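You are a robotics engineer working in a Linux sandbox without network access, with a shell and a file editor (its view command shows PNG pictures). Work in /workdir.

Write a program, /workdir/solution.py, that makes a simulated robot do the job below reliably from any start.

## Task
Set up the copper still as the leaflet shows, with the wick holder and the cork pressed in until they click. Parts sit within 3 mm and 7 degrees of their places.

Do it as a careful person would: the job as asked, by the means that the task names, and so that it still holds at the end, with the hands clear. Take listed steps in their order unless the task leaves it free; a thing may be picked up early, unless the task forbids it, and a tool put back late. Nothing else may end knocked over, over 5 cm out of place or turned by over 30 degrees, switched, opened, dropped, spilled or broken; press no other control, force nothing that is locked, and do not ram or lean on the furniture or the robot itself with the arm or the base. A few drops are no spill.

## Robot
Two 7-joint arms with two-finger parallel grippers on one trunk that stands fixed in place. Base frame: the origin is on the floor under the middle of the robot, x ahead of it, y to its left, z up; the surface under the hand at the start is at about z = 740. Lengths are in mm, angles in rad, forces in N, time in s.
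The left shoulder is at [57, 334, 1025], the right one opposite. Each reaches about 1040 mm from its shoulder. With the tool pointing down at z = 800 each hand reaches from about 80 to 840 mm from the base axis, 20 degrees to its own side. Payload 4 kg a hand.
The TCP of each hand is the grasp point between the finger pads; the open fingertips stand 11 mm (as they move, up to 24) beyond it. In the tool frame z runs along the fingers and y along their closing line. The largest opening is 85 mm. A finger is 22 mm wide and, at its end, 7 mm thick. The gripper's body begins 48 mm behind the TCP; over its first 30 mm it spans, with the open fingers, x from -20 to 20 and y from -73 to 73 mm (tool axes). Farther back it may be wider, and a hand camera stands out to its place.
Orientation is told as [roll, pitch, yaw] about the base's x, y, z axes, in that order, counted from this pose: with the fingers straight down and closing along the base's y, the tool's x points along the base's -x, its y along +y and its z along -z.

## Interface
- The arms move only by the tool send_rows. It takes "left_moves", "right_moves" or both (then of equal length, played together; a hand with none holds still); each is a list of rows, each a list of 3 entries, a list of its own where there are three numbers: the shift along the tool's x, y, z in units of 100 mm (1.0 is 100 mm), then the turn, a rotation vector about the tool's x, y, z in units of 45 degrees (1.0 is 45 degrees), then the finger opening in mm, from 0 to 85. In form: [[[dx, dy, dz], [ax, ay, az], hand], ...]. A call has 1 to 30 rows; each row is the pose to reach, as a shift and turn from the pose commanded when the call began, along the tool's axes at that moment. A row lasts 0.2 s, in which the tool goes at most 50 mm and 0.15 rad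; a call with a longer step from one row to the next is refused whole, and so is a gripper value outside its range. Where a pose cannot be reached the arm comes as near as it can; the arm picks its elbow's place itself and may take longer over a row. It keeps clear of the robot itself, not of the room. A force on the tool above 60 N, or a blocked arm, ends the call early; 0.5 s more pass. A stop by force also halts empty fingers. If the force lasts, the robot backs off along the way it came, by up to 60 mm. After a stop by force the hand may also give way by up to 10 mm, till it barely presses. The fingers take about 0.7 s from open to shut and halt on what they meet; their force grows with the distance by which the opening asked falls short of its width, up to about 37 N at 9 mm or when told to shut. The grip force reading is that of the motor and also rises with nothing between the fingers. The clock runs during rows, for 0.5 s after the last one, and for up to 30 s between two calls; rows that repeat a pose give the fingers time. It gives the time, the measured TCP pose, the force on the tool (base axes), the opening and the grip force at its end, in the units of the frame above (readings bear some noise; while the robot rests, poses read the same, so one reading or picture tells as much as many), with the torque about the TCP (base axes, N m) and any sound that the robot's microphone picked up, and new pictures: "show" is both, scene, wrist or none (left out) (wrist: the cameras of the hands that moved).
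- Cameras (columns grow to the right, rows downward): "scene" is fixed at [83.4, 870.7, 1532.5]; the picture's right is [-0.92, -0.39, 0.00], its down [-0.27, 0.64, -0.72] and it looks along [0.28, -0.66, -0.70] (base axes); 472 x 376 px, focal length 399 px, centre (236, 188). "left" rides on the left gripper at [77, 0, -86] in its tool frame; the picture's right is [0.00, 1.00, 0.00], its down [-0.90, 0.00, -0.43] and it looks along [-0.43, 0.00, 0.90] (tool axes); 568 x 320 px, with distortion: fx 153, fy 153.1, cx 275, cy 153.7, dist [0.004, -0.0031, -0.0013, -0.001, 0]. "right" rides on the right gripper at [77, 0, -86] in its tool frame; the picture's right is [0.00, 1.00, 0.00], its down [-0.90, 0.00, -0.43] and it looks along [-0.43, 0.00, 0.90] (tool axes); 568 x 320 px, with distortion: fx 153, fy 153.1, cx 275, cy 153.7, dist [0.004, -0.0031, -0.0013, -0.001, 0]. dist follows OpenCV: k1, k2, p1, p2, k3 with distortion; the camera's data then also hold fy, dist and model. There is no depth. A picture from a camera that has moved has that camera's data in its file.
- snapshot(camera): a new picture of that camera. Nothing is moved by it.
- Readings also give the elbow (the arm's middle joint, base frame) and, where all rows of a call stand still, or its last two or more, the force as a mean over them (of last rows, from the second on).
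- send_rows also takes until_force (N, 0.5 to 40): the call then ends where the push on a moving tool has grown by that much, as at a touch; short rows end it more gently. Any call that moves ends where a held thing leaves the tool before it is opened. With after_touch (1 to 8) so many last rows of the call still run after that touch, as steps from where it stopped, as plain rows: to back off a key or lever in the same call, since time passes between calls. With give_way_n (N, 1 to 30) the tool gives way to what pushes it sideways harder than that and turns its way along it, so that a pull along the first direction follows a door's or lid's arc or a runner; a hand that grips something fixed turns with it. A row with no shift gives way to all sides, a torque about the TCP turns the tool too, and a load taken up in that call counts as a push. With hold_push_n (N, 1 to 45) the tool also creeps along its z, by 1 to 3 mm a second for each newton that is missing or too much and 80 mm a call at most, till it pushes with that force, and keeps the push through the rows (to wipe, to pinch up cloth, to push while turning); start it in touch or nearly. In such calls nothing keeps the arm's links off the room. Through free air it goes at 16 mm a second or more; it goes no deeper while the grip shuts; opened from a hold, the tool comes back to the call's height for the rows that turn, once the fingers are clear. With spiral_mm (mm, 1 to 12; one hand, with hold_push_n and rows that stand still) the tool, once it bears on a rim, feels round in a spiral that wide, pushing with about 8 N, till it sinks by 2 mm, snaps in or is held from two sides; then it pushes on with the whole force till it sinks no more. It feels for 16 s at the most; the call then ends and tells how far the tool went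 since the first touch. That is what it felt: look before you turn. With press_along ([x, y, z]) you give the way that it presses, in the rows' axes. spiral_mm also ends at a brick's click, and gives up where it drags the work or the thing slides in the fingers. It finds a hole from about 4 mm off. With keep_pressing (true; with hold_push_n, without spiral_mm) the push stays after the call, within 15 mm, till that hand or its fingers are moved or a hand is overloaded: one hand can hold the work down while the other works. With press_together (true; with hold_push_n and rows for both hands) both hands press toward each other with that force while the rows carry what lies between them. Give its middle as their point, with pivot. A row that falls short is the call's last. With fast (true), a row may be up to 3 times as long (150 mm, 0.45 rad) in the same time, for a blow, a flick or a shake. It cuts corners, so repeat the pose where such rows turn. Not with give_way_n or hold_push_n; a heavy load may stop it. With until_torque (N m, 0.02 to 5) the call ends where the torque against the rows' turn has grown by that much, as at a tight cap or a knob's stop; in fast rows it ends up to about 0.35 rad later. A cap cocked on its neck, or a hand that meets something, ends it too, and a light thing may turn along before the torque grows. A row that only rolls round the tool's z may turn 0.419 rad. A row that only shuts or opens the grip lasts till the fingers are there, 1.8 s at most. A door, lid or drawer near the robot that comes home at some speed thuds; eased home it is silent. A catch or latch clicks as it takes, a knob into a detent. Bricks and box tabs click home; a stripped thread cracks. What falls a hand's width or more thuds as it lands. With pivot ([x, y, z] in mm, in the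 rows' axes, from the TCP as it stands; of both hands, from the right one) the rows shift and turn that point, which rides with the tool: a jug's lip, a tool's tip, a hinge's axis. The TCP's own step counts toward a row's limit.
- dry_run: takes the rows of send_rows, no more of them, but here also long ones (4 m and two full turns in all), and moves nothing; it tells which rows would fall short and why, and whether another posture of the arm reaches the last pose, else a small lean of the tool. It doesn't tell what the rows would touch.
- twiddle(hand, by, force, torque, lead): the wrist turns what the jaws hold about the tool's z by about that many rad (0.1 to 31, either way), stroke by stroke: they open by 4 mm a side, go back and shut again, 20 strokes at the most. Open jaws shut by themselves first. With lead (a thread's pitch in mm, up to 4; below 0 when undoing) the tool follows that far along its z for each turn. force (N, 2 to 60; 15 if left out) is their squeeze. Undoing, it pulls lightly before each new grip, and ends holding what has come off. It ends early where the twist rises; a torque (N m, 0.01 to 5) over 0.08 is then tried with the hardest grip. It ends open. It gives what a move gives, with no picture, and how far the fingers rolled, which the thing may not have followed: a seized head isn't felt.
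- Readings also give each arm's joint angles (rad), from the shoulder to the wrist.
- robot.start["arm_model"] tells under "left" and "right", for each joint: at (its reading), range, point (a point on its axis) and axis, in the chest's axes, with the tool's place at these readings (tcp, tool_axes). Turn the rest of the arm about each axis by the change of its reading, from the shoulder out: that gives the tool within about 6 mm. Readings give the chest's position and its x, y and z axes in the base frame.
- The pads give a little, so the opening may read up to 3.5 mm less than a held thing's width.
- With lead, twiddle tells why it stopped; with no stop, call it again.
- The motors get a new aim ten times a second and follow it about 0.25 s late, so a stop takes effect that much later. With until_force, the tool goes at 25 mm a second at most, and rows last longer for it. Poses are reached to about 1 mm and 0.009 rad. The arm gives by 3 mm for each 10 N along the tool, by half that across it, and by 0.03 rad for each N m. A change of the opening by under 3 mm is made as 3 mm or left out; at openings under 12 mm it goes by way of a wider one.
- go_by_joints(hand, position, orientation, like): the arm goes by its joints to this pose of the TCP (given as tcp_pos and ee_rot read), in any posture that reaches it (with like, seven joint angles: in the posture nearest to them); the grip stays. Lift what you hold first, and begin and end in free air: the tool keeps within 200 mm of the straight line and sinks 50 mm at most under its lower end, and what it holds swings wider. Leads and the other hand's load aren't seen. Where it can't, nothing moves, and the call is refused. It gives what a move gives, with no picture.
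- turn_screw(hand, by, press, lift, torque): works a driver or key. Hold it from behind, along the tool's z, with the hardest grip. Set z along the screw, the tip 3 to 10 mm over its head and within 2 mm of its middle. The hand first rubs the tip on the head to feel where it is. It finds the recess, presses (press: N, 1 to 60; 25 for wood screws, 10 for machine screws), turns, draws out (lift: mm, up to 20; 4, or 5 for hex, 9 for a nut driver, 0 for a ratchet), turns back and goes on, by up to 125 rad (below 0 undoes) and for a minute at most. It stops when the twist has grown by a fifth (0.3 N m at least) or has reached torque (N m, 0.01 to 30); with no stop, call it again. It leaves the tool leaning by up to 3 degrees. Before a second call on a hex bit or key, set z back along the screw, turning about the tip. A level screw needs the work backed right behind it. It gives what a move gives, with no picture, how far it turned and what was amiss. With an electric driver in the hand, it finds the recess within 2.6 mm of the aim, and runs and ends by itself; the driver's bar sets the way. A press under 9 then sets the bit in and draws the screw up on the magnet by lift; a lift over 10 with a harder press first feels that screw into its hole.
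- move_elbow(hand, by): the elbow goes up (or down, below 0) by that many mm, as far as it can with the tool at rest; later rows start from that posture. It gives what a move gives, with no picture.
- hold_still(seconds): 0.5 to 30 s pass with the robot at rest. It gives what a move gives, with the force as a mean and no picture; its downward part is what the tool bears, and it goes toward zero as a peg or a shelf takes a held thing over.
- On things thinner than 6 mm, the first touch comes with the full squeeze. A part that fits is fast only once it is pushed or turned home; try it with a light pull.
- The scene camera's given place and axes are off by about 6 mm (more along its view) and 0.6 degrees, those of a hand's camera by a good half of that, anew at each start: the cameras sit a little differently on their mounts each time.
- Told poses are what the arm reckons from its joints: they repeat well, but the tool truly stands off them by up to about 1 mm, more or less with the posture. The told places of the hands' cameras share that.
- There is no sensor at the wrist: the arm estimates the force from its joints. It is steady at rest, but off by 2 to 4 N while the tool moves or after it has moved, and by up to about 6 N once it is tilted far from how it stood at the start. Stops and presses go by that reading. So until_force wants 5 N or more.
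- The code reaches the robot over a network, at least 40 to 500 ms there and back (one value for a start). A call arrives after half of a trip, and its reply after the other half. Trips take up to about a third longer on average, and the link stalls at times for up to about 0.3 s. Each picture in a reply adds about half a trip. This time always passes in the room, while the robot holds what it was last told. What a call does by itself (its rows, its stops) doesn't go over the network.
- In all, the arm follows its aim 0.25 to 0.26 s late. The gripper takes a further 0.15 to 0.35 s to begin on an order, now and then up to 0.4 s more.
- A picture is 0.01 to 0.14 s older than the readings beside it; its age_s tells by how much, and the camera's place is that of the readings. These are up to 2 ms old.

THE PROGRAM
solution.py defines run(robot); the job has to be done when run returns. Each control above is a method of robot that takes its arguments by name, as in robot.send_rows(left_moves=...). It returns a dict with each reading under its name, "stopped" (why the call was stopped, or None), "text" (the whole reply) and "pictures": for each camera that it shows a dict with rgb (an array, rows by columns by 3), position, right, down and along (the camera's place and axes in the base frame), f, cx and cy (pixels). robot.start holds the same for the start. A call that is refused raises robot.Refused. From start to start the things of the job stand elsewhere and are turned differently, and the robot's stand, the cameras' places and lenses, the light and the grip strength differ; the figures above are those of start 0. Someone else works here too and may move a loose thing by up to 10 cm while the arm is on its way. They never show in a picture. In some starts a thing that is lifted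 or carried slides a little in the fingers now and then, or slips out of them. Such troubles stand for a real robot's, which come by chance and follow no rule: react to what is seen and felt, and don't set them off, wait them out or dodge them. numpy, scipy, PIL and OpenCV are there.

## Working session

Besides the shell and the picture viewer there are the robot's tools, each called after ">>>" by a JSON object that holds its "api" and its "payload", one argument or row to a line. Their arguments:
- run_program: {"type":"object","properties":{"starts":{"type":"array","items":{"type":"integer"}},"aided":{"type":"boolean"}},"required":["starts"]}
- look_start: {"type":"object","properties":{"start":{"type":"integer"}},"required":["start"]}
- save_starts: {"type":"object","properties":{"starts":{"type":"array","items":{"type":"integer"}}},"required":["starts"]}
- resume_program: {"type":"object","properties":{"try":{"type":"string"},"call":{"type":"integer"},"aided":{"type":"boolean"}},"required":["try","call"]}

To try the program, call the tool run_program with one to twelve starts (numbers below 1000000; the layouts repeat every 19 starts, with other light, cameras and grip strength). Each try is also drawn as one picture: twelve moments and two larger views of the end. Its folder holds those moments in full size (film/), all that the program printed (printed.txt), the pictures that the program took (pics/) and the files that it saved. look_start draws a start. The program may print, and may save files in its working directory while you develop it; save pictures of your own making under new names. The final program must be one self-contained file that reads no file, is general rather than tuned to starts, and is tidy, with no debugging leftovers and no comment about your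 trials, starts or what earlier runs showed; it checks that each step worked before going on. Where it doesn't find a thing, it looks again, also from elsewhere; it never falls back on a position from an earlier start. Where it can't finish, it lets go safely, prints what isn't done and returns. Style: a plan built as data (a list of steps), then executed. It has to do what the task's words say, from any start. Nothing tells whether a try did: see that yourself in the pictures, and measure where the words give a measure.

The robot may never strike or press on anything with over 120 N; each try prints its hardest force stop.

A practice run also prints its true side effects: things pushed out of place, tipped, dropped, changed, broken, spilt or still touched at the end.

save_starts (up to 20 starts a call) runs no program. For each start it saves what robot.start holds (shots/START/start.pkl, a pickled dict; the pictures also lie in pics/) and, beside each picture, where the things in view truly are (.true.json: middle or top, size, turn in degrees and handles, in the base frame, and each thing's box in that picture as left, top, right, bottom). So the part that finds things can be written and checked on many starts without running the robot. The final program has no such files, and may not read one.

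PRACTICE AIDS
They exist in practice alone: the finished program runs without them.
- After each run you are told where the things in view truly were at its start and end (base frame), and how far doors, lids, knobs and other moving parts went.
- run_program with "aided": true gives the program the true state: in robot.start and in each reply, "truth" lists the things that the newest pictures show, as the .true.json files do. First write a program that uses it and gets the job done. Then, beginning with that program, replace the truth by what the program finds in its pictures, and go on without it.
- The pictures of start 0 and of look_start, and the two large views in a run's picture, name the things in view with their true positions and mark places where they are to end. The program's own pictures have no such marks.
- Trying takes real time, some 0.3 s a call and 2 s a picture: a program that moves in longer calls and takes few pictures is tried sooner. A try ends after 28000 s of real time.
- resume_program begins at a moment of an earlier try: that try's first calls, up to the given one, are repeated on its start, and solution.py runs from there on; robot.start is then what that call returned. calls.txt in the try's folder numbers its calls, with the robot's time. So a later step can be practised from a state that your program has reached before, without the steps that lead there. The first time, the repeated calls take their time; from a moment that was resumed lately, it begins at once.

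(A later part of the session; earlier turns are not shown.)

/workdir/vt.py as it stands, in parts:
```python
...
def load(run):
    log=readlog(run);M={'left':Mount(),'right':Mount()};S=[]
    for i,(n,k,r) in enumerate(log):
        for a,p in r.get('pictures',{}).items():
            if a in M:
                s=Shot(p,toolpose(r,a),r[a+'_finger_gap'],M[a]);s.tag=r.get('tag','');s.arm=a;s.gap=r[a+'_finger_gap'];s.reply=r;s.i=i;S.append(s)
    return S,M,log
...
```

>>> {"api": "run_program", "payload": {
  "starts": [410,411,412,413,414,415,416,417,418,419],
  "aided": false
}}

```text
start 410: the program ran to its end; ended at 1245 s after 708 calls; force stops 0; side effects: none; picture: runs/026_start410/film.png
truly, at the start (base frame, mm): still board middle [529.0, 113.0, 756.0], turned -4.0 degrees; spirit lamp middle [329.0, 407.0, 753.0], turned 104.0 degrees; iron leg middle [345.0, 265.0, 786.0], turned -88.0 degrees; iron leg middle [347.0, 218.0, 786.0], turned -88.0 degrees; iron leg middle [349.0, 171.0, 786.0], turned -88.0 degrees; trivet ring middle [625.0, 538.0, 746.0], turned 13.0 degrees; copper boiler middle [656.0, 356.0, 774.0], turned -11.0 degrees; sieve plate middle [545.0, 388.0, 748.0], turned -99.0 degrees; copper column middle [461.0, 268.0, 768.0], turned -68.0 degrees; lavender basket middle [321.0, 498.0, 763.0], turned -159.0 degrees; onion dome middle [439.0, 575.0, 770.0], turned -12.0 degrees; blue flask middle [467.0, -32.0, 765.0], turned 87.0 degrees; small funnel middle [276.0, -126.0, 756.0], turned 122.0 degrees; cooler tripod middle [423.0, -237.0, 786.0], turned -141.0 degrees; cooler can middle [423.0, -118.0, 787.0], turned 59.0 degrees; cooling coil middle [683.0, -249.0, 761.0], turned 163.0 degrees
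truly, at the end (base frame, mm): still board middle [529.0, 113.0, 756.0], turned -4.0 degrees; trivet ring middle [468.0, 126.0, 818.0], turned -4.0 degrees; copper boiler middle [467.0, 118.0, 850.0], turned -41.0 degrees; copper column middle [466.0, 118.0, 903.0], turned -88.0 degrees; onion dome middle [467.0, 118.0, 951.0], turned -71.0 degrees; blue flask middle [601.0, 108.0, 783.0], turned 137.0 degrees; cooler tripod middle [606.0, 104.0, 804.0], turned -123.0 degrees; cooler can middle [600.0, 108.0, 889.0], turned 89.0 degrees; cooling coil middle [600.0, 108.0, 895.0], turned -147.0 degrees; cooler lid middle [600.0, 108.0, 939.0], turned -172.0 degrees; swan neck pipe middle [533.0, 113.0, 978.0], turned -4.0 degrees; thermometer middle [467.0, 118.0, 1014.0], turned -113.0 degrees; bored cork middle [467.0, 118.0, 1009.0], turned -133.0 degrees
Fitting the tripod: the tripod has been moved.
The still is set up.

start 411: the program ran to its end; ended at 1635 s after 728 calls; force stops 0; side effects: none; picture: runs/026_start411/film.png
truly, at the start (base frame, mm): still board middle [520.0, 24.0, 756.0], turned -81.0 degrees; spirit lamp middle [616.0, 216.0, 753.0], turned 135.0 degrees; iron leg middle [394.0, 129.0, 786.0], turned -91.0 degrees; iron leg middle [393.0, 82.0, 786.0], turned -91.0 degrees; iron leg middle [392.0, 35.0, 786.0], turned -91.0 degrees; trivet ring middle [608.0, 498.0, 746.0], turned 51.0 degrees; copper boiler middle [569.0, 332.0, 774.0], turned 177.0 degrees; sieve plate middle [362.0, 380.0, 748.0], turned 92.0 degrees; copper column middle [462.0, 386.0, 768.0], turned -158.0 degrees; lavender basket middle [397.0, 507.0, 763.0], turned -129.0 degrees; onion dome middle [427.0, 259.0, 770.0],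 turned 144.0 degrees; blue flask middle [413.0, -510.0, 765.0], turned -58.0 degrees; small funnel middle [328.0, -187.0, 756.0], turned -25.0 degrees; cooler tripod middle [463.0, -241.0, 786.0], turned -68.0 degrees; cooler can middle [507.0, -451.0, 787.0], turned -8.0 degrees; cooling coil middle [499.0, -313.0, 761.0], turned -172.0 degrees
truly, at the end (base frame, mm): still board middle [520.0, 24.0, 756.0], turned -81.0 degrees; trivet ring middle [505.0, 92.0, 818.0], turned 39.0 degrees; copper boiler middle [510.0, 85.0, 850.0], turned 147.0 degrees; copper column middle [509.0, 85.0, 903.0], turned -149.0 degrees; onion dome middle [510.0, 85.0, 951.0], turned 124.0 degrees; blue flask middle [530.0, -47.0, 783.0], turned -128.0 degrees; cooler tripod middle [538.0, -45.0, 804.0], turned -81.0 degrees; cooler can middle [532.0, -47.0, 889.0], turned 41.0 degrees; cooling coil middle [532.0, -47.0, 895.0], turned 177.0 degrees; cooler lid middle [532.0, -47.0, 939.0], turned 137.0 degrees; swan neck pipe middle [521.0, 20.0, 978.0], turned -81.0 degrees; thermometer middle [510.0, 86.0, 1014.0], turned -106.0 degrees
Fitting the wick holder: the thermometer got out of place.
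Fitting the coil: the coil has swung in the fingers.
The still is set up.

start 412: the program ran to its end; ended at 1454 s after 766 calls; force stops 0; side effects: none; picture: runs/026_start412/film.png
truly, at the start (base frame, mm): still board middle [658.0, 105.0, 756.0], turned -100.0 degrees; spirit lamp middle [524.0, 459.0, 753.0], turned -9.0 degrees; iron leg middle [489.0, 277.0, 786.0], turned -93.0 degrees; iron leg middle [487.0, 230.0, 786.0], turned -93.0 degrees; iron leg middle [485.0, 184.0, 786.0], turned -93.0 degrees; trivet ring middle [789.0, 512.0, 746.0], turned 104.0 degrees; copper boiler middle [734.0, 335.0, 774.0], turned -115.0 degrees; sieve plate middle [507.0, 375.0, 748.0], turned 156.0 degrees; copper column middle [641.0, 460.0, 768.0], turned 62.0 degrees; lavender basket middle [518.0, 536.0, 763.0], turned -112.0 degrees; onion dome middle [613.0, 341.0, 770.0], turned -81.0 degrees; blue flask middle [523.0, -333.0, 765.0], turned 81.0 degrees; small funnel middle [645.0, -297.0, 756.0], turned 1.0 degrees; cooler tripod middle [512.0, -205.0, 786.0], turned 152.0 degrees; cooler can middle [603.0, -383.0, 787.0], turned -27.0 degrees; cooling coil middle [704.0, -139.0, 761.0], turned -31.0 degrees
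truly, at the end (base frame, mm): still board middle [658.0, 105.0, 756.0], turned -100.0 degrees; spirit lamp middle [668.0, 166.0, 771.0], turned -49.0 degrees; iron leg middle [650.0, 215.0, 792.0], turned -42.0 degrees; iron leg middle [635.0, 126.0, 792.0], turned -93.0 degrees; trivet ring middle [663.0, 160.0, 818.0], turned 140.0 degrees; copper boiler middle [668.0, 167.0, 850.0], turned -135.0 degrees; copper column middle [668.0, 167.0, 903.0], turned 32.0 degrees; onion dome middle [668.0, 166.0, 951.0], turned -102.0 degrees; blue flask middle [645.0, 34.0, 783.0], turned -139.0 degrees; small funnel middle [646.0, 33.0, 812.0], turned -19.0 degrees; cooler tripod middle [642.0, 29.0, 804.0], turned 140.0 degrees; cooler can middle [646.0, 35.0, 889.0], turned 42.0 degrees; cooler lid middle [646.0, 35.0, 939.0], turned -49.0 degrees; swan neck pipe middle [657.0, 101.0, 978.0], turned -100.0 degrees; thermometer middle [668.0, 167.0, 1014.0], turned -83.0 degrees
Fitting the coil: the coil has swung in the fingers.
Fitting the pipe: the right arm was stopped: stopped in row 16 (right hand): the arm was blocked; the commanded pose is now the measured one.
Fitting the pipe: the right arm was stopped: stopped in row 18 (right hand): the arm was blocked; the commanded pose is now the measured one.
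Fitting the pipe: the fingers met something on their way to the pipe.
The still is set up.

start 413: the program ran to its end; ended at 1274 s after 618 calls; force stops 0; side effects: none; picture: runs/026_start413/film.png
truly, at the start (base frame, mm): still board middle [589.0, -30.0, 756.0], turned 93.0 degrees; spirit lamp middle [355.0, 173.0, 753.0], turned -121.0 degrees; iron leg middle [346.0, 64.0, 786.0], turned -98.0 degrees; iron leg middle [340.0, 17.0, 786.0], turned -98.0 degrees; iron leg middle [334.0, -29.0, 786.0], turned -98.0 degrees; trivet ring middle [613.0, 396.0, 746.0], turned -47.0 degrees; copper boiler middle [568.0, 224.0, 774.0], turned -18.0 degrees; sieve plate middle [339.0, 322.0, 748.0], turned -69.0 degrees; copper column middle [442.0, 218.0, 768.0], turned 14.0 degrees; lavender basket middle [482.0, 494.0, 763.0], turned 105.0 degrees; onion dome middle [443.0, 63.0, 770.0], turned -28.0 degrees; blue flask middle [487.0, -479.0, 765.0], turned 156.0 degrees; small funnel middle [367.0, -372.0, 756.0], turned -176.0 degrees; cooler tripod middle [444.0, -225.0, 786.0], turned -141.0 degrees; cooler can middle [672.0, -337.0, 787.0], turned -157.0 degrees; cooling coil middle [376.0, -505.0, 761.0], turned 98.0 degrees
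truly, at the end (base frame, mm): still board middle [589.0, -30.0, 756.0], turned 93.0 degrees; spirit lamp middle [592.0, -92.0, 771.0], turned -161.0 degrees; iron leg middle [541.0, -94.0, 792.0], turned -118.0 degrees; trivet ring middle [596.0, -84.0, 818.0], turned -27.0 degrees; copper boiler middle [593.0, -91.0, 850.0], turned -48.0 degrees; copper column middle [592.0, -90.0, 903.0], turned -25.0 degrees; lavender basket middle [593.0, -91.0, 916.0], turned 166.0 degrees; onion dome middle [592.0, -90.0, 951.0], turned -56.0 degrees; blue flask middle [585.0, 43.0, 783.0], turned -145.0 degrees; small funnel middle [585.0, 43.0, 812.0], turned -116.0 degrees; cooler tripod middle [589.0, 37.0, 804.0], turned -147.0 degrees; cooler can middle [585.0, 43.0, 889.0], turned -117.0 degrees; cooler lid middle [585.0, 44.0, 939.0], turned -8.0 degrees; swan neck pipe middle [588.0, -24.0, 978.0], turned 93.0 degrees; thermometer middle [591.0, -90.0, 1014.0], turned -49.0 degrees; bored cork middle [592.0, -90.0, 1009.0], turned -24.0 degrees
The still is set up.

start 414: the program ran to its end; ended at 1512 s after 699 calls; force stops 0; side effects: none; picture: runs/026_start414/film.png
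truly, at the start (base frame, mm): still board middle [596.0, -42.0, 756.0], turned -84.0 degrees; spirit lamp middle [375.0, 139.0, 753.0], turned -167.0 degrees; iron leg middle [441.0, 173.0, 786.0], turned -90.0 degrees; iron leg middle [441.0, 126.0, 786.0], turned -90.0 degrees; iron leg middle [441.0, 79.0, 786.0], turned -90.0 degrees; trivet ring middle [700.0, 361.0, 746.0], turned -90.0 degrees; copper boiler middle [602.0, 201.0, 774.0], turned 104.0 degrees; sieve plate middle [440.0, 453.0, 748.0], turned -111.0 degrees; copper column middle [551.0, 328.0, 768.0], turned -20.0 degrees; lavender basket middle [445.0, 274.0, 763.0], turned 43.0 degrees; onion dome middle [742.0, -49.0, 770.0], turned 18.0 degrees; blue flask middle [755.0, -202.0, 765.0], turned 61.0 degrees; small funnel middle [377.0, 49.0, 756.0], turned -60.0 degrees; cooler tripod middle [577.0, -248.0, 786.0], turned 150.0 degrees; cooler can middle [447.0, -221.0, 787.0], turned 75.0 degrees; cooling coil middle [762.0, -563.0, 760.0], turned 127.0 degrees
truly, at the end (base frame, mm): still board middle [596.0, -42.0, 756.0], turned -84.0 degrees; spirit lamp middle [590.0, 20.0, 771.0], turned -177.0 degrees; iron leg middle [559.0, 62.0, 792.0], turned -100.0 degrees; trivet ring middle [599.0, 20.0, 818.0], turned -84.0 degrees; copper boiler middle [591.0, 19.0, 850.0], turned 84.0 degrees; copper column middle [590.0, 19.0, 903.0], turned -50.0 degrees; onion dome middle [590.0, 19.0, 951.0], turned 29.0 degrees; blue flask middle [603.0, -114.0, 783.0], turned 104.0 degrees; cooler tripod middle [600.0, -121.0, 804.0], turned 155.0 degrees; cooler can middle [603.0, -114.0, 889.0], turned 75.0 degrees; cooling coil middle [604.0, -113.0, 895.0], turned -23.0 degrees; cooler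 lid middle [604.0, -114.0, 939.0], turned 111.0 degrees; swan neck pipe middle [597.0, -47.0, 978.0], turned -84.0 degrees; thermometer middle [590.0, 19.0, 1014.0], turned -124.0 degrees
The still is set up.

start 415: the program ran to its end; ended at 1442 s after 717 calls; force stops 0; side effects: none; picture: runs/026_start415/film.png
truly, at the start (base frame, mm): still board middle [580.0, 88.0, 756.0], turned -92.0 degrees; spirit lamp middle [640.0, 312.0, 753.0], turned -20.0 degrees; iron leg middle [447.0, 160.0, 786.0], turned -87.0 degrees; iron leg middle [449.0, 113.0, 786.0], turned -87.0 degrees; iron leg middle [452.0, 67.0, 786.0], turned -87.0 degrees; trivet ring middle [757.0, 527.0, 746.0], turned -115.0 degrees; copper boiler middle [769.0, 292.0, 774.0], turned -97.0 degrees; sieve plate middle [524.0, 456.0, 748.0], turned -84.0 degrees; copper column middle [609.0, 424.0, 768.0], turned 37.0 degrees; lavender basket middle [761.0, 405.0, 763.0], turned -30.0 degrees; onion dome middle [431.0, 379.0, 770.0], turned 131.0 degrees; blue flask middle [596.0, -278.0, 765.0], turned 97.0 degrees; small funnel middle [389.0, -216.0, 756.0], turned 142.0 degrees; cooler tripod middle [558.0, -165.0, 786.0], turned -173.0 degrees; cooler can middle [658.0, -412.0, 787.0], turned 142.0 degrees; cooling coil middle [741.0, -267.0, 761.0], turned -178.0 degrees
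truly, at the end (base frame, mm): still board middle [580.0, 88.0, 756.0], turned -92.0 degrees; spirit lamp middle [583.0, 150.0, 771.0], turned -40.0 degrees; iron leg middle [558.0, 196.0, 792.0], turned -56.0 degrees; trivet ring middle [591.0, 150.0, 818.0], turned -92.0 degrees; copper boiler middle [582.0, 149.0, 850.0], turned -121.0 degrees; copper column middle [582.0, 150.0, 903.0], turned 7.0 degrees; onion dome middle [582.0, 150.0, 951.0], turned 102.0 degrees; blue flask middle [578.0, 16.0, 783.0], turned 111.0 degrees; cooler tripod middle [574.0, 10.0, 804.0], turned 148.0 degrees; cooler can middle [578.0, 16.0, 889.0], turned -178.0 degrees; cooler lid middle [578.0, 16.0, 939.0], turned 157.0 degrees; swan neck pipe middle [580.0, 84.0, 978.0], turned -92.0 degrees; thermometer middle [582.0, 149.0, 1014.0], turned -125.0 degrees
The still is set up.

start 416: the program ran to its end; ended at 1321 s after 711 calls; force stops 0; side effects: none; picture: runs/026_start416/film.png
truly, at the start (base frame, mm): still board middle [528.0, -35.0, 756.0], turned -91.0 degrees; spirit lamp middle [281.0, -113.0, 753.0], turned -161.0 degrees; iron leg middle [349.0, 111.0, 786.0], turned -90.0 degrees; iron leg middle [349.0, 64.0, 786.0], turned -90.0 degrees; iron leg middle [349.0, 17.0, 786.0], turned -90.0 degrees; trivet ring middle [655.0, 359.0, 746.0], turned 126.0 degrees; copper boiler middle [636.0, 197.0, 774.0], turned 60.0 degrees; sieve plate middle [488.0, 446.0, 748.0], turned -180.0 degrees; copper column middle [374.0, 420.0, 768.0], turned 177.0 degrees; lavender basket middle [320.0, 276.0, 763.0], turned 20.0 degrees; onion dome middle [445.0, 306.0, 770.0], turned -146.0 degrees; blue flask middle [296.0, -271.0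, 765.0], turned -93.0 degrees; small funnel middle [636.0, -132.0, 756.0], turned 96.0 degrees; cooler tripod middle [468.0, -277.0, 786.0], turned 30.0 degrees; cooler can middle [328.0, -430.0, 787.0], turned -172.0 degrees; cooling coil middle [639.0, -279.0, 761.0], turned -10.0 degrees
truly, at the end (base frame, mm): still board middle [528.0, -35.0, 756.0], turned -91.0 degrees; spirit lamp middle [527.0, 27.0, 771.0], turned -131.0 degrees; iron leg middle [580.0, 26.0, 792.0], turned -122.0 degrees; iron leg middle [503.0, 72.0, 792.0], turned -100.0 degrees; trivet ring middle [524.0, 20.0, 818.0], turned 149.0 degrees; copper boiler middle [528.0, 28.0, 850.0], turned 40.0 degrees; copper column middle [528.0, 28.0, 903.0], turned -172.0 degrees; onion dome middle [528.0, 27.0, 951.0], turned -164.0 degrees; blue flask middle [527.0, -108.0, 783.0], turned -71.0 degrees; small funnel middle [527.0, -107.0, 812.0], turned 106.0 degrees; cooler tripod middle [523.0, -101.0, 804.0], turned 29.0 degrees; cooler can middle [526.0, -107.0, 889.0], turned -82.0 degrees; cooling coil middle [526.0, -108.0, 895.0], turned 11.0 degrees; cooler lid middle [526.0, -107.0, 939.0], turned 91.0 degrees; swan neck pipe middle [527.0, -39.0, 978.0], turned -91.0 degrees; thermometer middle [528.0, 27.0, 1014.0], turned 52.0 degrees
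Fitting the sieve: the dome got out of place.
Fitting the lid: the lid slipped out of the fingers.
The still is set up.

start 417: the program ran to its end; ended at 1180 s after 660 calls; force stops 0; side effects: none; picture: runs/026_start417/film.png
truly, at the start (base frame, mm): still board middle [518.0, -51.0, 756.0], turned -95.0 degrees; spirit lamp middle [317.0, 225.0, 753.0], turned -99.0 degrees; iron leg middle [349.0, 111.0, 786.0], turned -90.0 degrees; iron leg middle [349.0, 64.0, 786.0], turned -90.0 degrees; iron leg middle [349.0, 17.0, 786.0], turned -90.0 degrees; trivet ring middle [527.0, 409.0, 746.0], turned 37.0 degrees; copper boiler middle [584.0, 188.0, 774.0], turned 141.0 degrees; sieve plate middle [317.0, 368.0, 748.0], turned -85.0 degrees; copper column middle [448.0, 278.0, 768.0], turned 128.0 degrees; lavender basket middle [361.0, 465.0, 763.0], turned 65.0 degrees; onion dome middle [440.0, 164.0, 770.0], turned -79.0 degrees; blue flask middle [346.0, -241.0, 765.0], turned 166.0 degrees; small funnel middle [396.0, -77.0, 756.0], turned 170.0 degrees; cooler tripod middle [347.0, -344.0, 786.0], turned 101.0 degrees; cooler can middle [346.0, -548.0, 787.0], turned 145.0 degrees; cooling coil middle [610.0, -527.0, 761.0], turned 65.0 degrees
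truly, at the end (base frame, mm): still board middle [518.0, -51.0, 756.0], turned -95.0 degrees; spirit lamp middle [523.0, 10.0, 771.0], turned -128.0 degrees; iron leg middle [501.0, 58.0, 792.0], turned -98.0 degrees; iron leg middle [493.0, -32.0, 792.0], turned -80.0 degrees; trivet ring middle [520.0, 19.0, 818.0], turned 25.0 degrees; copper boiler middle [523.0, 11.0, 850.0], turned 131.0 degrees; copper column middle [523.0, 11.0, 903.0], turned 108.0 degrees; onion dome middle [524.0, 11.0, 951.0], turned -93.0 degrees; blue flask middle [512.0, -123.0, 783.0], turned 176.0 degrees; cooler tripod middle [507.0, -129.0, 804.0], turned 145.0 degrees; cooler can middle [511.0, -122.0, 889.0], turned 86.0 degrees; cooler lid middle [511.0, -122.0, 939.0], turned 116.0 degrees; swan neck pipe middle [518.0, -55.0, 978.0], turned -96.0 degrees; thermometer middle [524.0, 10.0, 1014.0], turned -117.0 degrees
The still is set up.

start 418: the program ran to its end; ended at 1296 s after 708 calls; force stops 0; side effects: none; picture: runs/026_start418/film.png
truly, at the start (base frame, mm): still board middle [531.0, 116.0, 756.0], turned 97.0 degrees; spirit lamp middle [465.0, 602.0, 753.0], turned 108.0 degrees; iron leg middle [274.0, 250.0, 786.0], turned -90.0 degrees; iron leg middle [275.0, 203.0, 786.0], turned -90.0 degrees; iron leg middle [275.0, 156.0, 786.0], turned -90.0 degrees; trivet ring middle [605.0, 539.0, 746.0], turned -30.0 degrees; copper boiler middle [491.0, 336.0, 774.0], turned 95.0 degrees; sieve plate middle [300.0, 328.0, 748.0], turned 86.0 degrees; copper column middle [383.0, 351.0, 768.0], turned 27.0 degrees; lavender basket middle [434.0, 524.0, 763.0], turned 78.0 degrees; onion dome middle [296.0, 514.0, 770.0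], turned -18.0 degrees; blue flask middle [217.0, 224.0, 765.0], turned -180.0 degrees; small funnel middle [389.0, -20.0, 756.0], turned 124.0 degrees; cooler tripod middle [440.0, -145.0, 786.0], turned -7.0 degrees; cooler can middle [479.0, -247.0, 787.0], turned -6.0 degrees; cooling coil middle [262.0, -265.0, 761.0], turned 99.0 degrees
truly, at the end (base frame, mm): still board middle [531.0, 117.0, 756.0], turned 97.0 degrees; trivet ring middle [542.0, 63.0, 818.0], turned -23.0 degrees; copper boiler middle [539.0, 55.0, 850.0], turned 69.0 degrees; copper column middle [538.0, 55.0, 903.0], turned 6.0 degrees; onion dome middle [538.0, 55.0, 951.0], turned -87.0 degrees; blue flask middle [522.0, 189.0, 783.0], turned 170.0 degrees; cooler tripod middle [525.0, 195.0, 804.0], turned -23.0 degrees; cooler can middle [522.0, 188.0, 889.0], turned 23.0 degrees; cooler lid middle [522.0, 189.0, 939.0], turned -110.0 degrees; swan neck pipe middle [530.0, 121.0, 978.0], turned 97.0 degrees; thermometer middle [539.0, 55.0, 1014.0], turned -10.0 degrees
Fitting the lamp: the lamp does not go in.
Fitting the funnel: the boiler got out of place.
The still is set up.

start 419: the program ran to its end; ended at 1497 s after 796 calls; force stops 0; side effects: none; picture: runs/026_start419/film.png
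truly, at the start (base frame, mm): still board middle [499.0, 20.0, 756.0], turned -90.0 degrees; spirit lamp middle [658.0, 111.0, 753.0], turned 66.0 degrees; iron leg middle [358.0, 154.0, 786.0], turned -90.0 degrees; iron leg middle [358.0, 107.0, 786.0], turned -90.0 degrees; iron leg middle [358.0, 60.0, 786.0], turned -90.0 degrees; trivet ring middle [493.0, 398.0, 746.0], turned 95.0 degrees; copper boiler middle [567.0, 227.0, 774.0], turned 93.0 degrees; sieve plate middle [481.0, 537.0, 748.0], turned 122.0 degrees; copper column middle [357.0, 504.0, 768.0], turned -104.0 degrees; lavender basket middle [319.0, 338.0, 763.0], turned -12.0 degrees; onion dome middle [355.0, 234.0, 770.0], turned -71.0 degrees; blue flask middle [267.0, -104.0, 765.0], turned -19.0 degrees; small funnel middle [369.0, -192.0, 756.0], turned 66.0 degrees; cooler tripod middle [509.0, -483.0, 786.0], turned 175.0 degrees; cooler can middle [796.0, -300.0, 787.0], turned -162.0 degrees; cooling coil middle [675.0, -11.0, 761.0], turned 146.0 degrees
truly, at the end (base frame, mm): still board middle [500.0, 20.0, 756.0], turned -90.0 degrees; trivet ring middle [496.0, 90.0, 818.0], turned 30.0 degrees; copper boiler middle [500.0, 83.0, 850.0], turned 73.0 degrees; copper column middle [500.0, 83.0, 903.0], turned -124.0 degrees; onion dome middle [500.0, 82.0, 951.0], turned -92.0 degrees; cooler tripod middle [496.0, -58.0, 804.0], turned 150.0 degrees; cooler can middle [500.0, -52.0, 889.0], turned -132.0 degrees; cooler lid middle [500.0, -52.0, 939.0], turned 172.0 degrees; swan neck pipe middle [500.0, 16.0, 978.0], turned -90.0 degrees; thermometer middle [500.0, 82.0, 1014.0], turned 40.0 degrees
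Fitting the lamp: the lamp slipped out of the fingers.
Fitting the wick holder: the wick holder slipped out of the fingers.
Fitting the coil: the coil has swung in the fingers.
Fitting the coil: the coil has swung in the fingers.
The still is set up.
```

```bash
cd /workdir && ls runs/026_start412 && head -5 runs/026_start412/calls.txt | cut -c1-300; grep -n -i "block\|stopp" runs/026_start412/calls.txt | cut -c1-300 | head -20; ls runs/026_start412/pics | wc -l; ls runs/026_start412/pics | tail -120 | grep png | tr '\n' ' '; cat runs/026_start412/printed.txt
```

```text
calls.txt
film
film.png
pics
printed.txt
solution.py
1 0.1 s snapshot
2 0.3 s snapshot
3 4.5 s go_by_joints
4 4.6 s snapshot
5 8.4 s go_by_joints
504
630_left.png 632_left.png 635_left.png 637_left.png 639_left.png 641_left.png 645_left.png 647_left.png 655_left.png 657_left.png 659_left.png 661_left.png 663_left.png 665_left.png 669_left.png 671_left.png 678_left.png 680_left.png 685_right.png 687_right.png 689_right.png 691_right.png 699_right.png 701_right.png 703_right.png 705_right.png 712_right.png 714_right.png 716_right.png 718_right.png 721_right.png 726_right.png 728_right.png 731_right.png 733_right.png 735_right.png 737_right.png 739_right.png 741_right.png 743_right.png 747_right.png 749_right.png 755_right.png 757_right.png 762_left.png 765_left.png 767_left.png 769_left.png 773_left.png 777_left.png 793_left.png 796_left.png 798_left.png 800_left.png 802_left.png 804_left.png 808_left.png 810_left.png 818_left.png 820_left.png Fitting the coil: the coil has swung in the fingers.
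Fitting the pipe: the right arm was stopped: stopped in row 16 (right hand): the arm was blocked; the commanded pose is now the measured one.
Fitting the pipe: the right arm was stopped: stopped in row 18 (right hand): the arm was blocked; the commanded pose is now the measured one.
Fitting the pipe: the fingers met something on their way to the pipe.
The still is set up.
```

View /workdir/runs/026_start412/film.png

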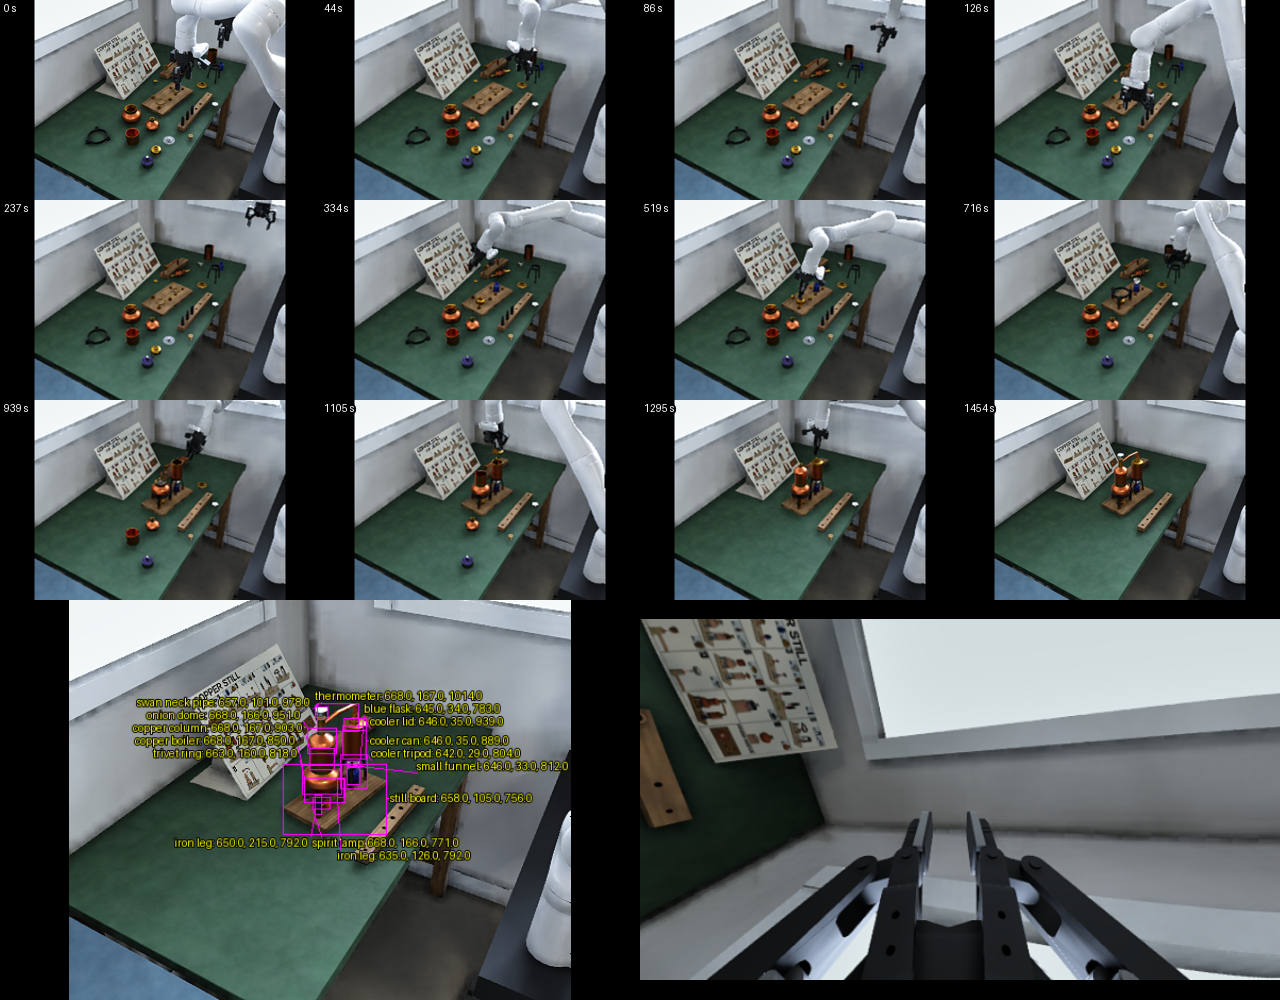

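```bash
cd /workdir && sed -n 672,765p runs/026_start412/calls.txt | cut -c1-100 | column -c 200; cat runs/026_start412/pics/687_right.json; ls runs/026_start412/film; for n in 685 687 689 691 699 701 703 705 712 714 716 718 721 726 728 731 733 735 737 739 741 743 747 749 755 757; do python3 -c "
import json;d=json.load(open('runs/026_start412/pics/${n}_right.json'));print($n,{k:([round(x,2) for x in v] if isinstance(v,list) else v) for k,v in d.items() if k in('position','along','down','t')})"; done
```

```text
{"position": [647.9, 33.5, 1098.0], "right": [0.9852, -0.1712, -0.0035], "down": [-0.1629, -0.9433, 0.2892], "along": [-0.0529, -0.2844, -0.9573], "f": 153.0, "cx": 275.0, "cy": 153.7, "fy": 153.1, "dist": [0.004, -0.0031, -0.0013, -0.001, 0], "model": "radial", "age_s": 0.093}00_0s.png
01_44s.png
02_86s.png
03_126s.png
04_237s.png
05_334s.png
06_519s.png
07_716s.png
08_939s.png
09_1105s.png
10_1295s.png
11_1454s.png
685 {'position': [666.4, 164.3, 1122.1], 'down': [-0.64, -0.77, -0.01], 'along': [0.0, 0.01, -1.0]}
687 {'position': [647.9, 33.5, 1098.0], 'down': [-0.16, -0.94, 0.29], 'along': [-0.05, -0.28, -0.96]}
689 {'position': [770.9, -152.8, 970.2], 'down': [-0.09, -1.0, -0.01], 'along': [0.0, 0.01, -1.0]}
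691 {'position': [707.3, -106.1, 950.1], 'down': [0.54, -0.39, 0.75], 'along': [0.61, -0.43, -0.66]}
699 {'position': [664.9, 166.8, 1155.6], 'down': [-0.63, -0.78, -0.0], 'along': [0.0, 0.0, -1.0]}
701 {'position': [646.2, 33.8, 1098.5], 'down': [-0.15, -0.95, 0.29], 'along': [-0.05, -0.29, -0.96]}
703 {'position': [770.9, -150.0, 970.3], 'down': [-0.1, -1.0, -0.0], 'along': [-0.0, 0.0, -1.0]}
705 {'position': [706.6, -104.1, 950.4], 'down': [0.54, -0.39, 0.75], 'along': [0.61, -0.44, -0.66]}
712 {'position': [665.4, 166.3, 1155.4], 'down': [-0.63, -0.78, -0.0], 'along': [0.0, 0.01, -1.0]}
714 {'position': [645.3, 33.9, 1098.7], 'down': [-0.15, -0.95, 0.29], 'along': [-0.04, -0.28, -0.96]}
716 {'position': [770.9, -150.2, 970.9], 'down': [-0.1, -0.99, -0.0], 'along': [-0.0, 0.0, -1.0]}
718 {'position': [706.7, -103.7, 949.7], 'down': [0.54, -0.39, 0.75], 'along': [0.61, -0.44, -0.66]}
721 {'position': [731.7, -148.7, 971.3], 'down': [-0.01, -0.96, -0.29], 'along': [0.31, 0.27, -0.91]}
726 {'position': [766.2, -185.7, 995.7], 'down': [-0.48, -0.83, 0.29], 'along': [-0.14, -0.25, -0.96]}
728 {'position': [811.8, -252.8, 996.6], 'down': [-0.83, -0.48, 0.28], 'along': [-0.25, -0.14, -0.96]}
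731 {'position': [801.5, -114.0, 995.8], 'down': [-0.83, -0.48, 0.29], 'along': [-0.25, -0.14, -0.96]}
733 {'position': [687.1, -191.8, 995.6], 'down': [-0.83, -0.48, 0.29], 'along': [-0.25, -0.14, -0.96]}
735 {'position': [665.5, 167.1, 1156.4], 'down': [-0.63, -0.78, -0.0], 'along': [0.0, 0.0, -1.0]}
737 {'position': [646.0, 34.8, 1099.3], 'down': [-0.15, -0.95, 0.29], 'along': [-0.05, -0.28, -0.96]}
739 {'position': [770.5, -150.1, 972.1], 'down': [-0.09, -1.0, -0.0], 'along': [0.0, 0.0, -1.0]}
741 {'position': [705.7, -104.8, 949.4], 'down': [0.54, -0.39, 0.75], 'along': [0.61, -0.43, -0.66]}
743 {'position': [773.0, -119.1, 973.6], 'down': [-0.1, -0.99, -0.05], 'along': [0.01, 0.05, -1.0]}
747 {'position': [772.1, -118.6, 978.9], 'down': [-0.1, -0.99, -0.05], 'along': [0.0, 0.05, -1.0]}
749 {'position': [659.0, 134.0, 1166.3], 'down': [-0.15, -0.99, -0.05], 'along': [0.01, 0.05, -1.0]}
755 {'position': [660.9, 132.3, 1160.4], 'down': [-0.16, -0.99, -0.05], 'along': [0.01, 0.05, -1.0]}
757 {'position': [654.8, 101.1, 1132.1], 'down': [-0.6, -0.75, 0.29], 'along': [-0.18, -0.23, -0.96]}bash: column: command not found
```

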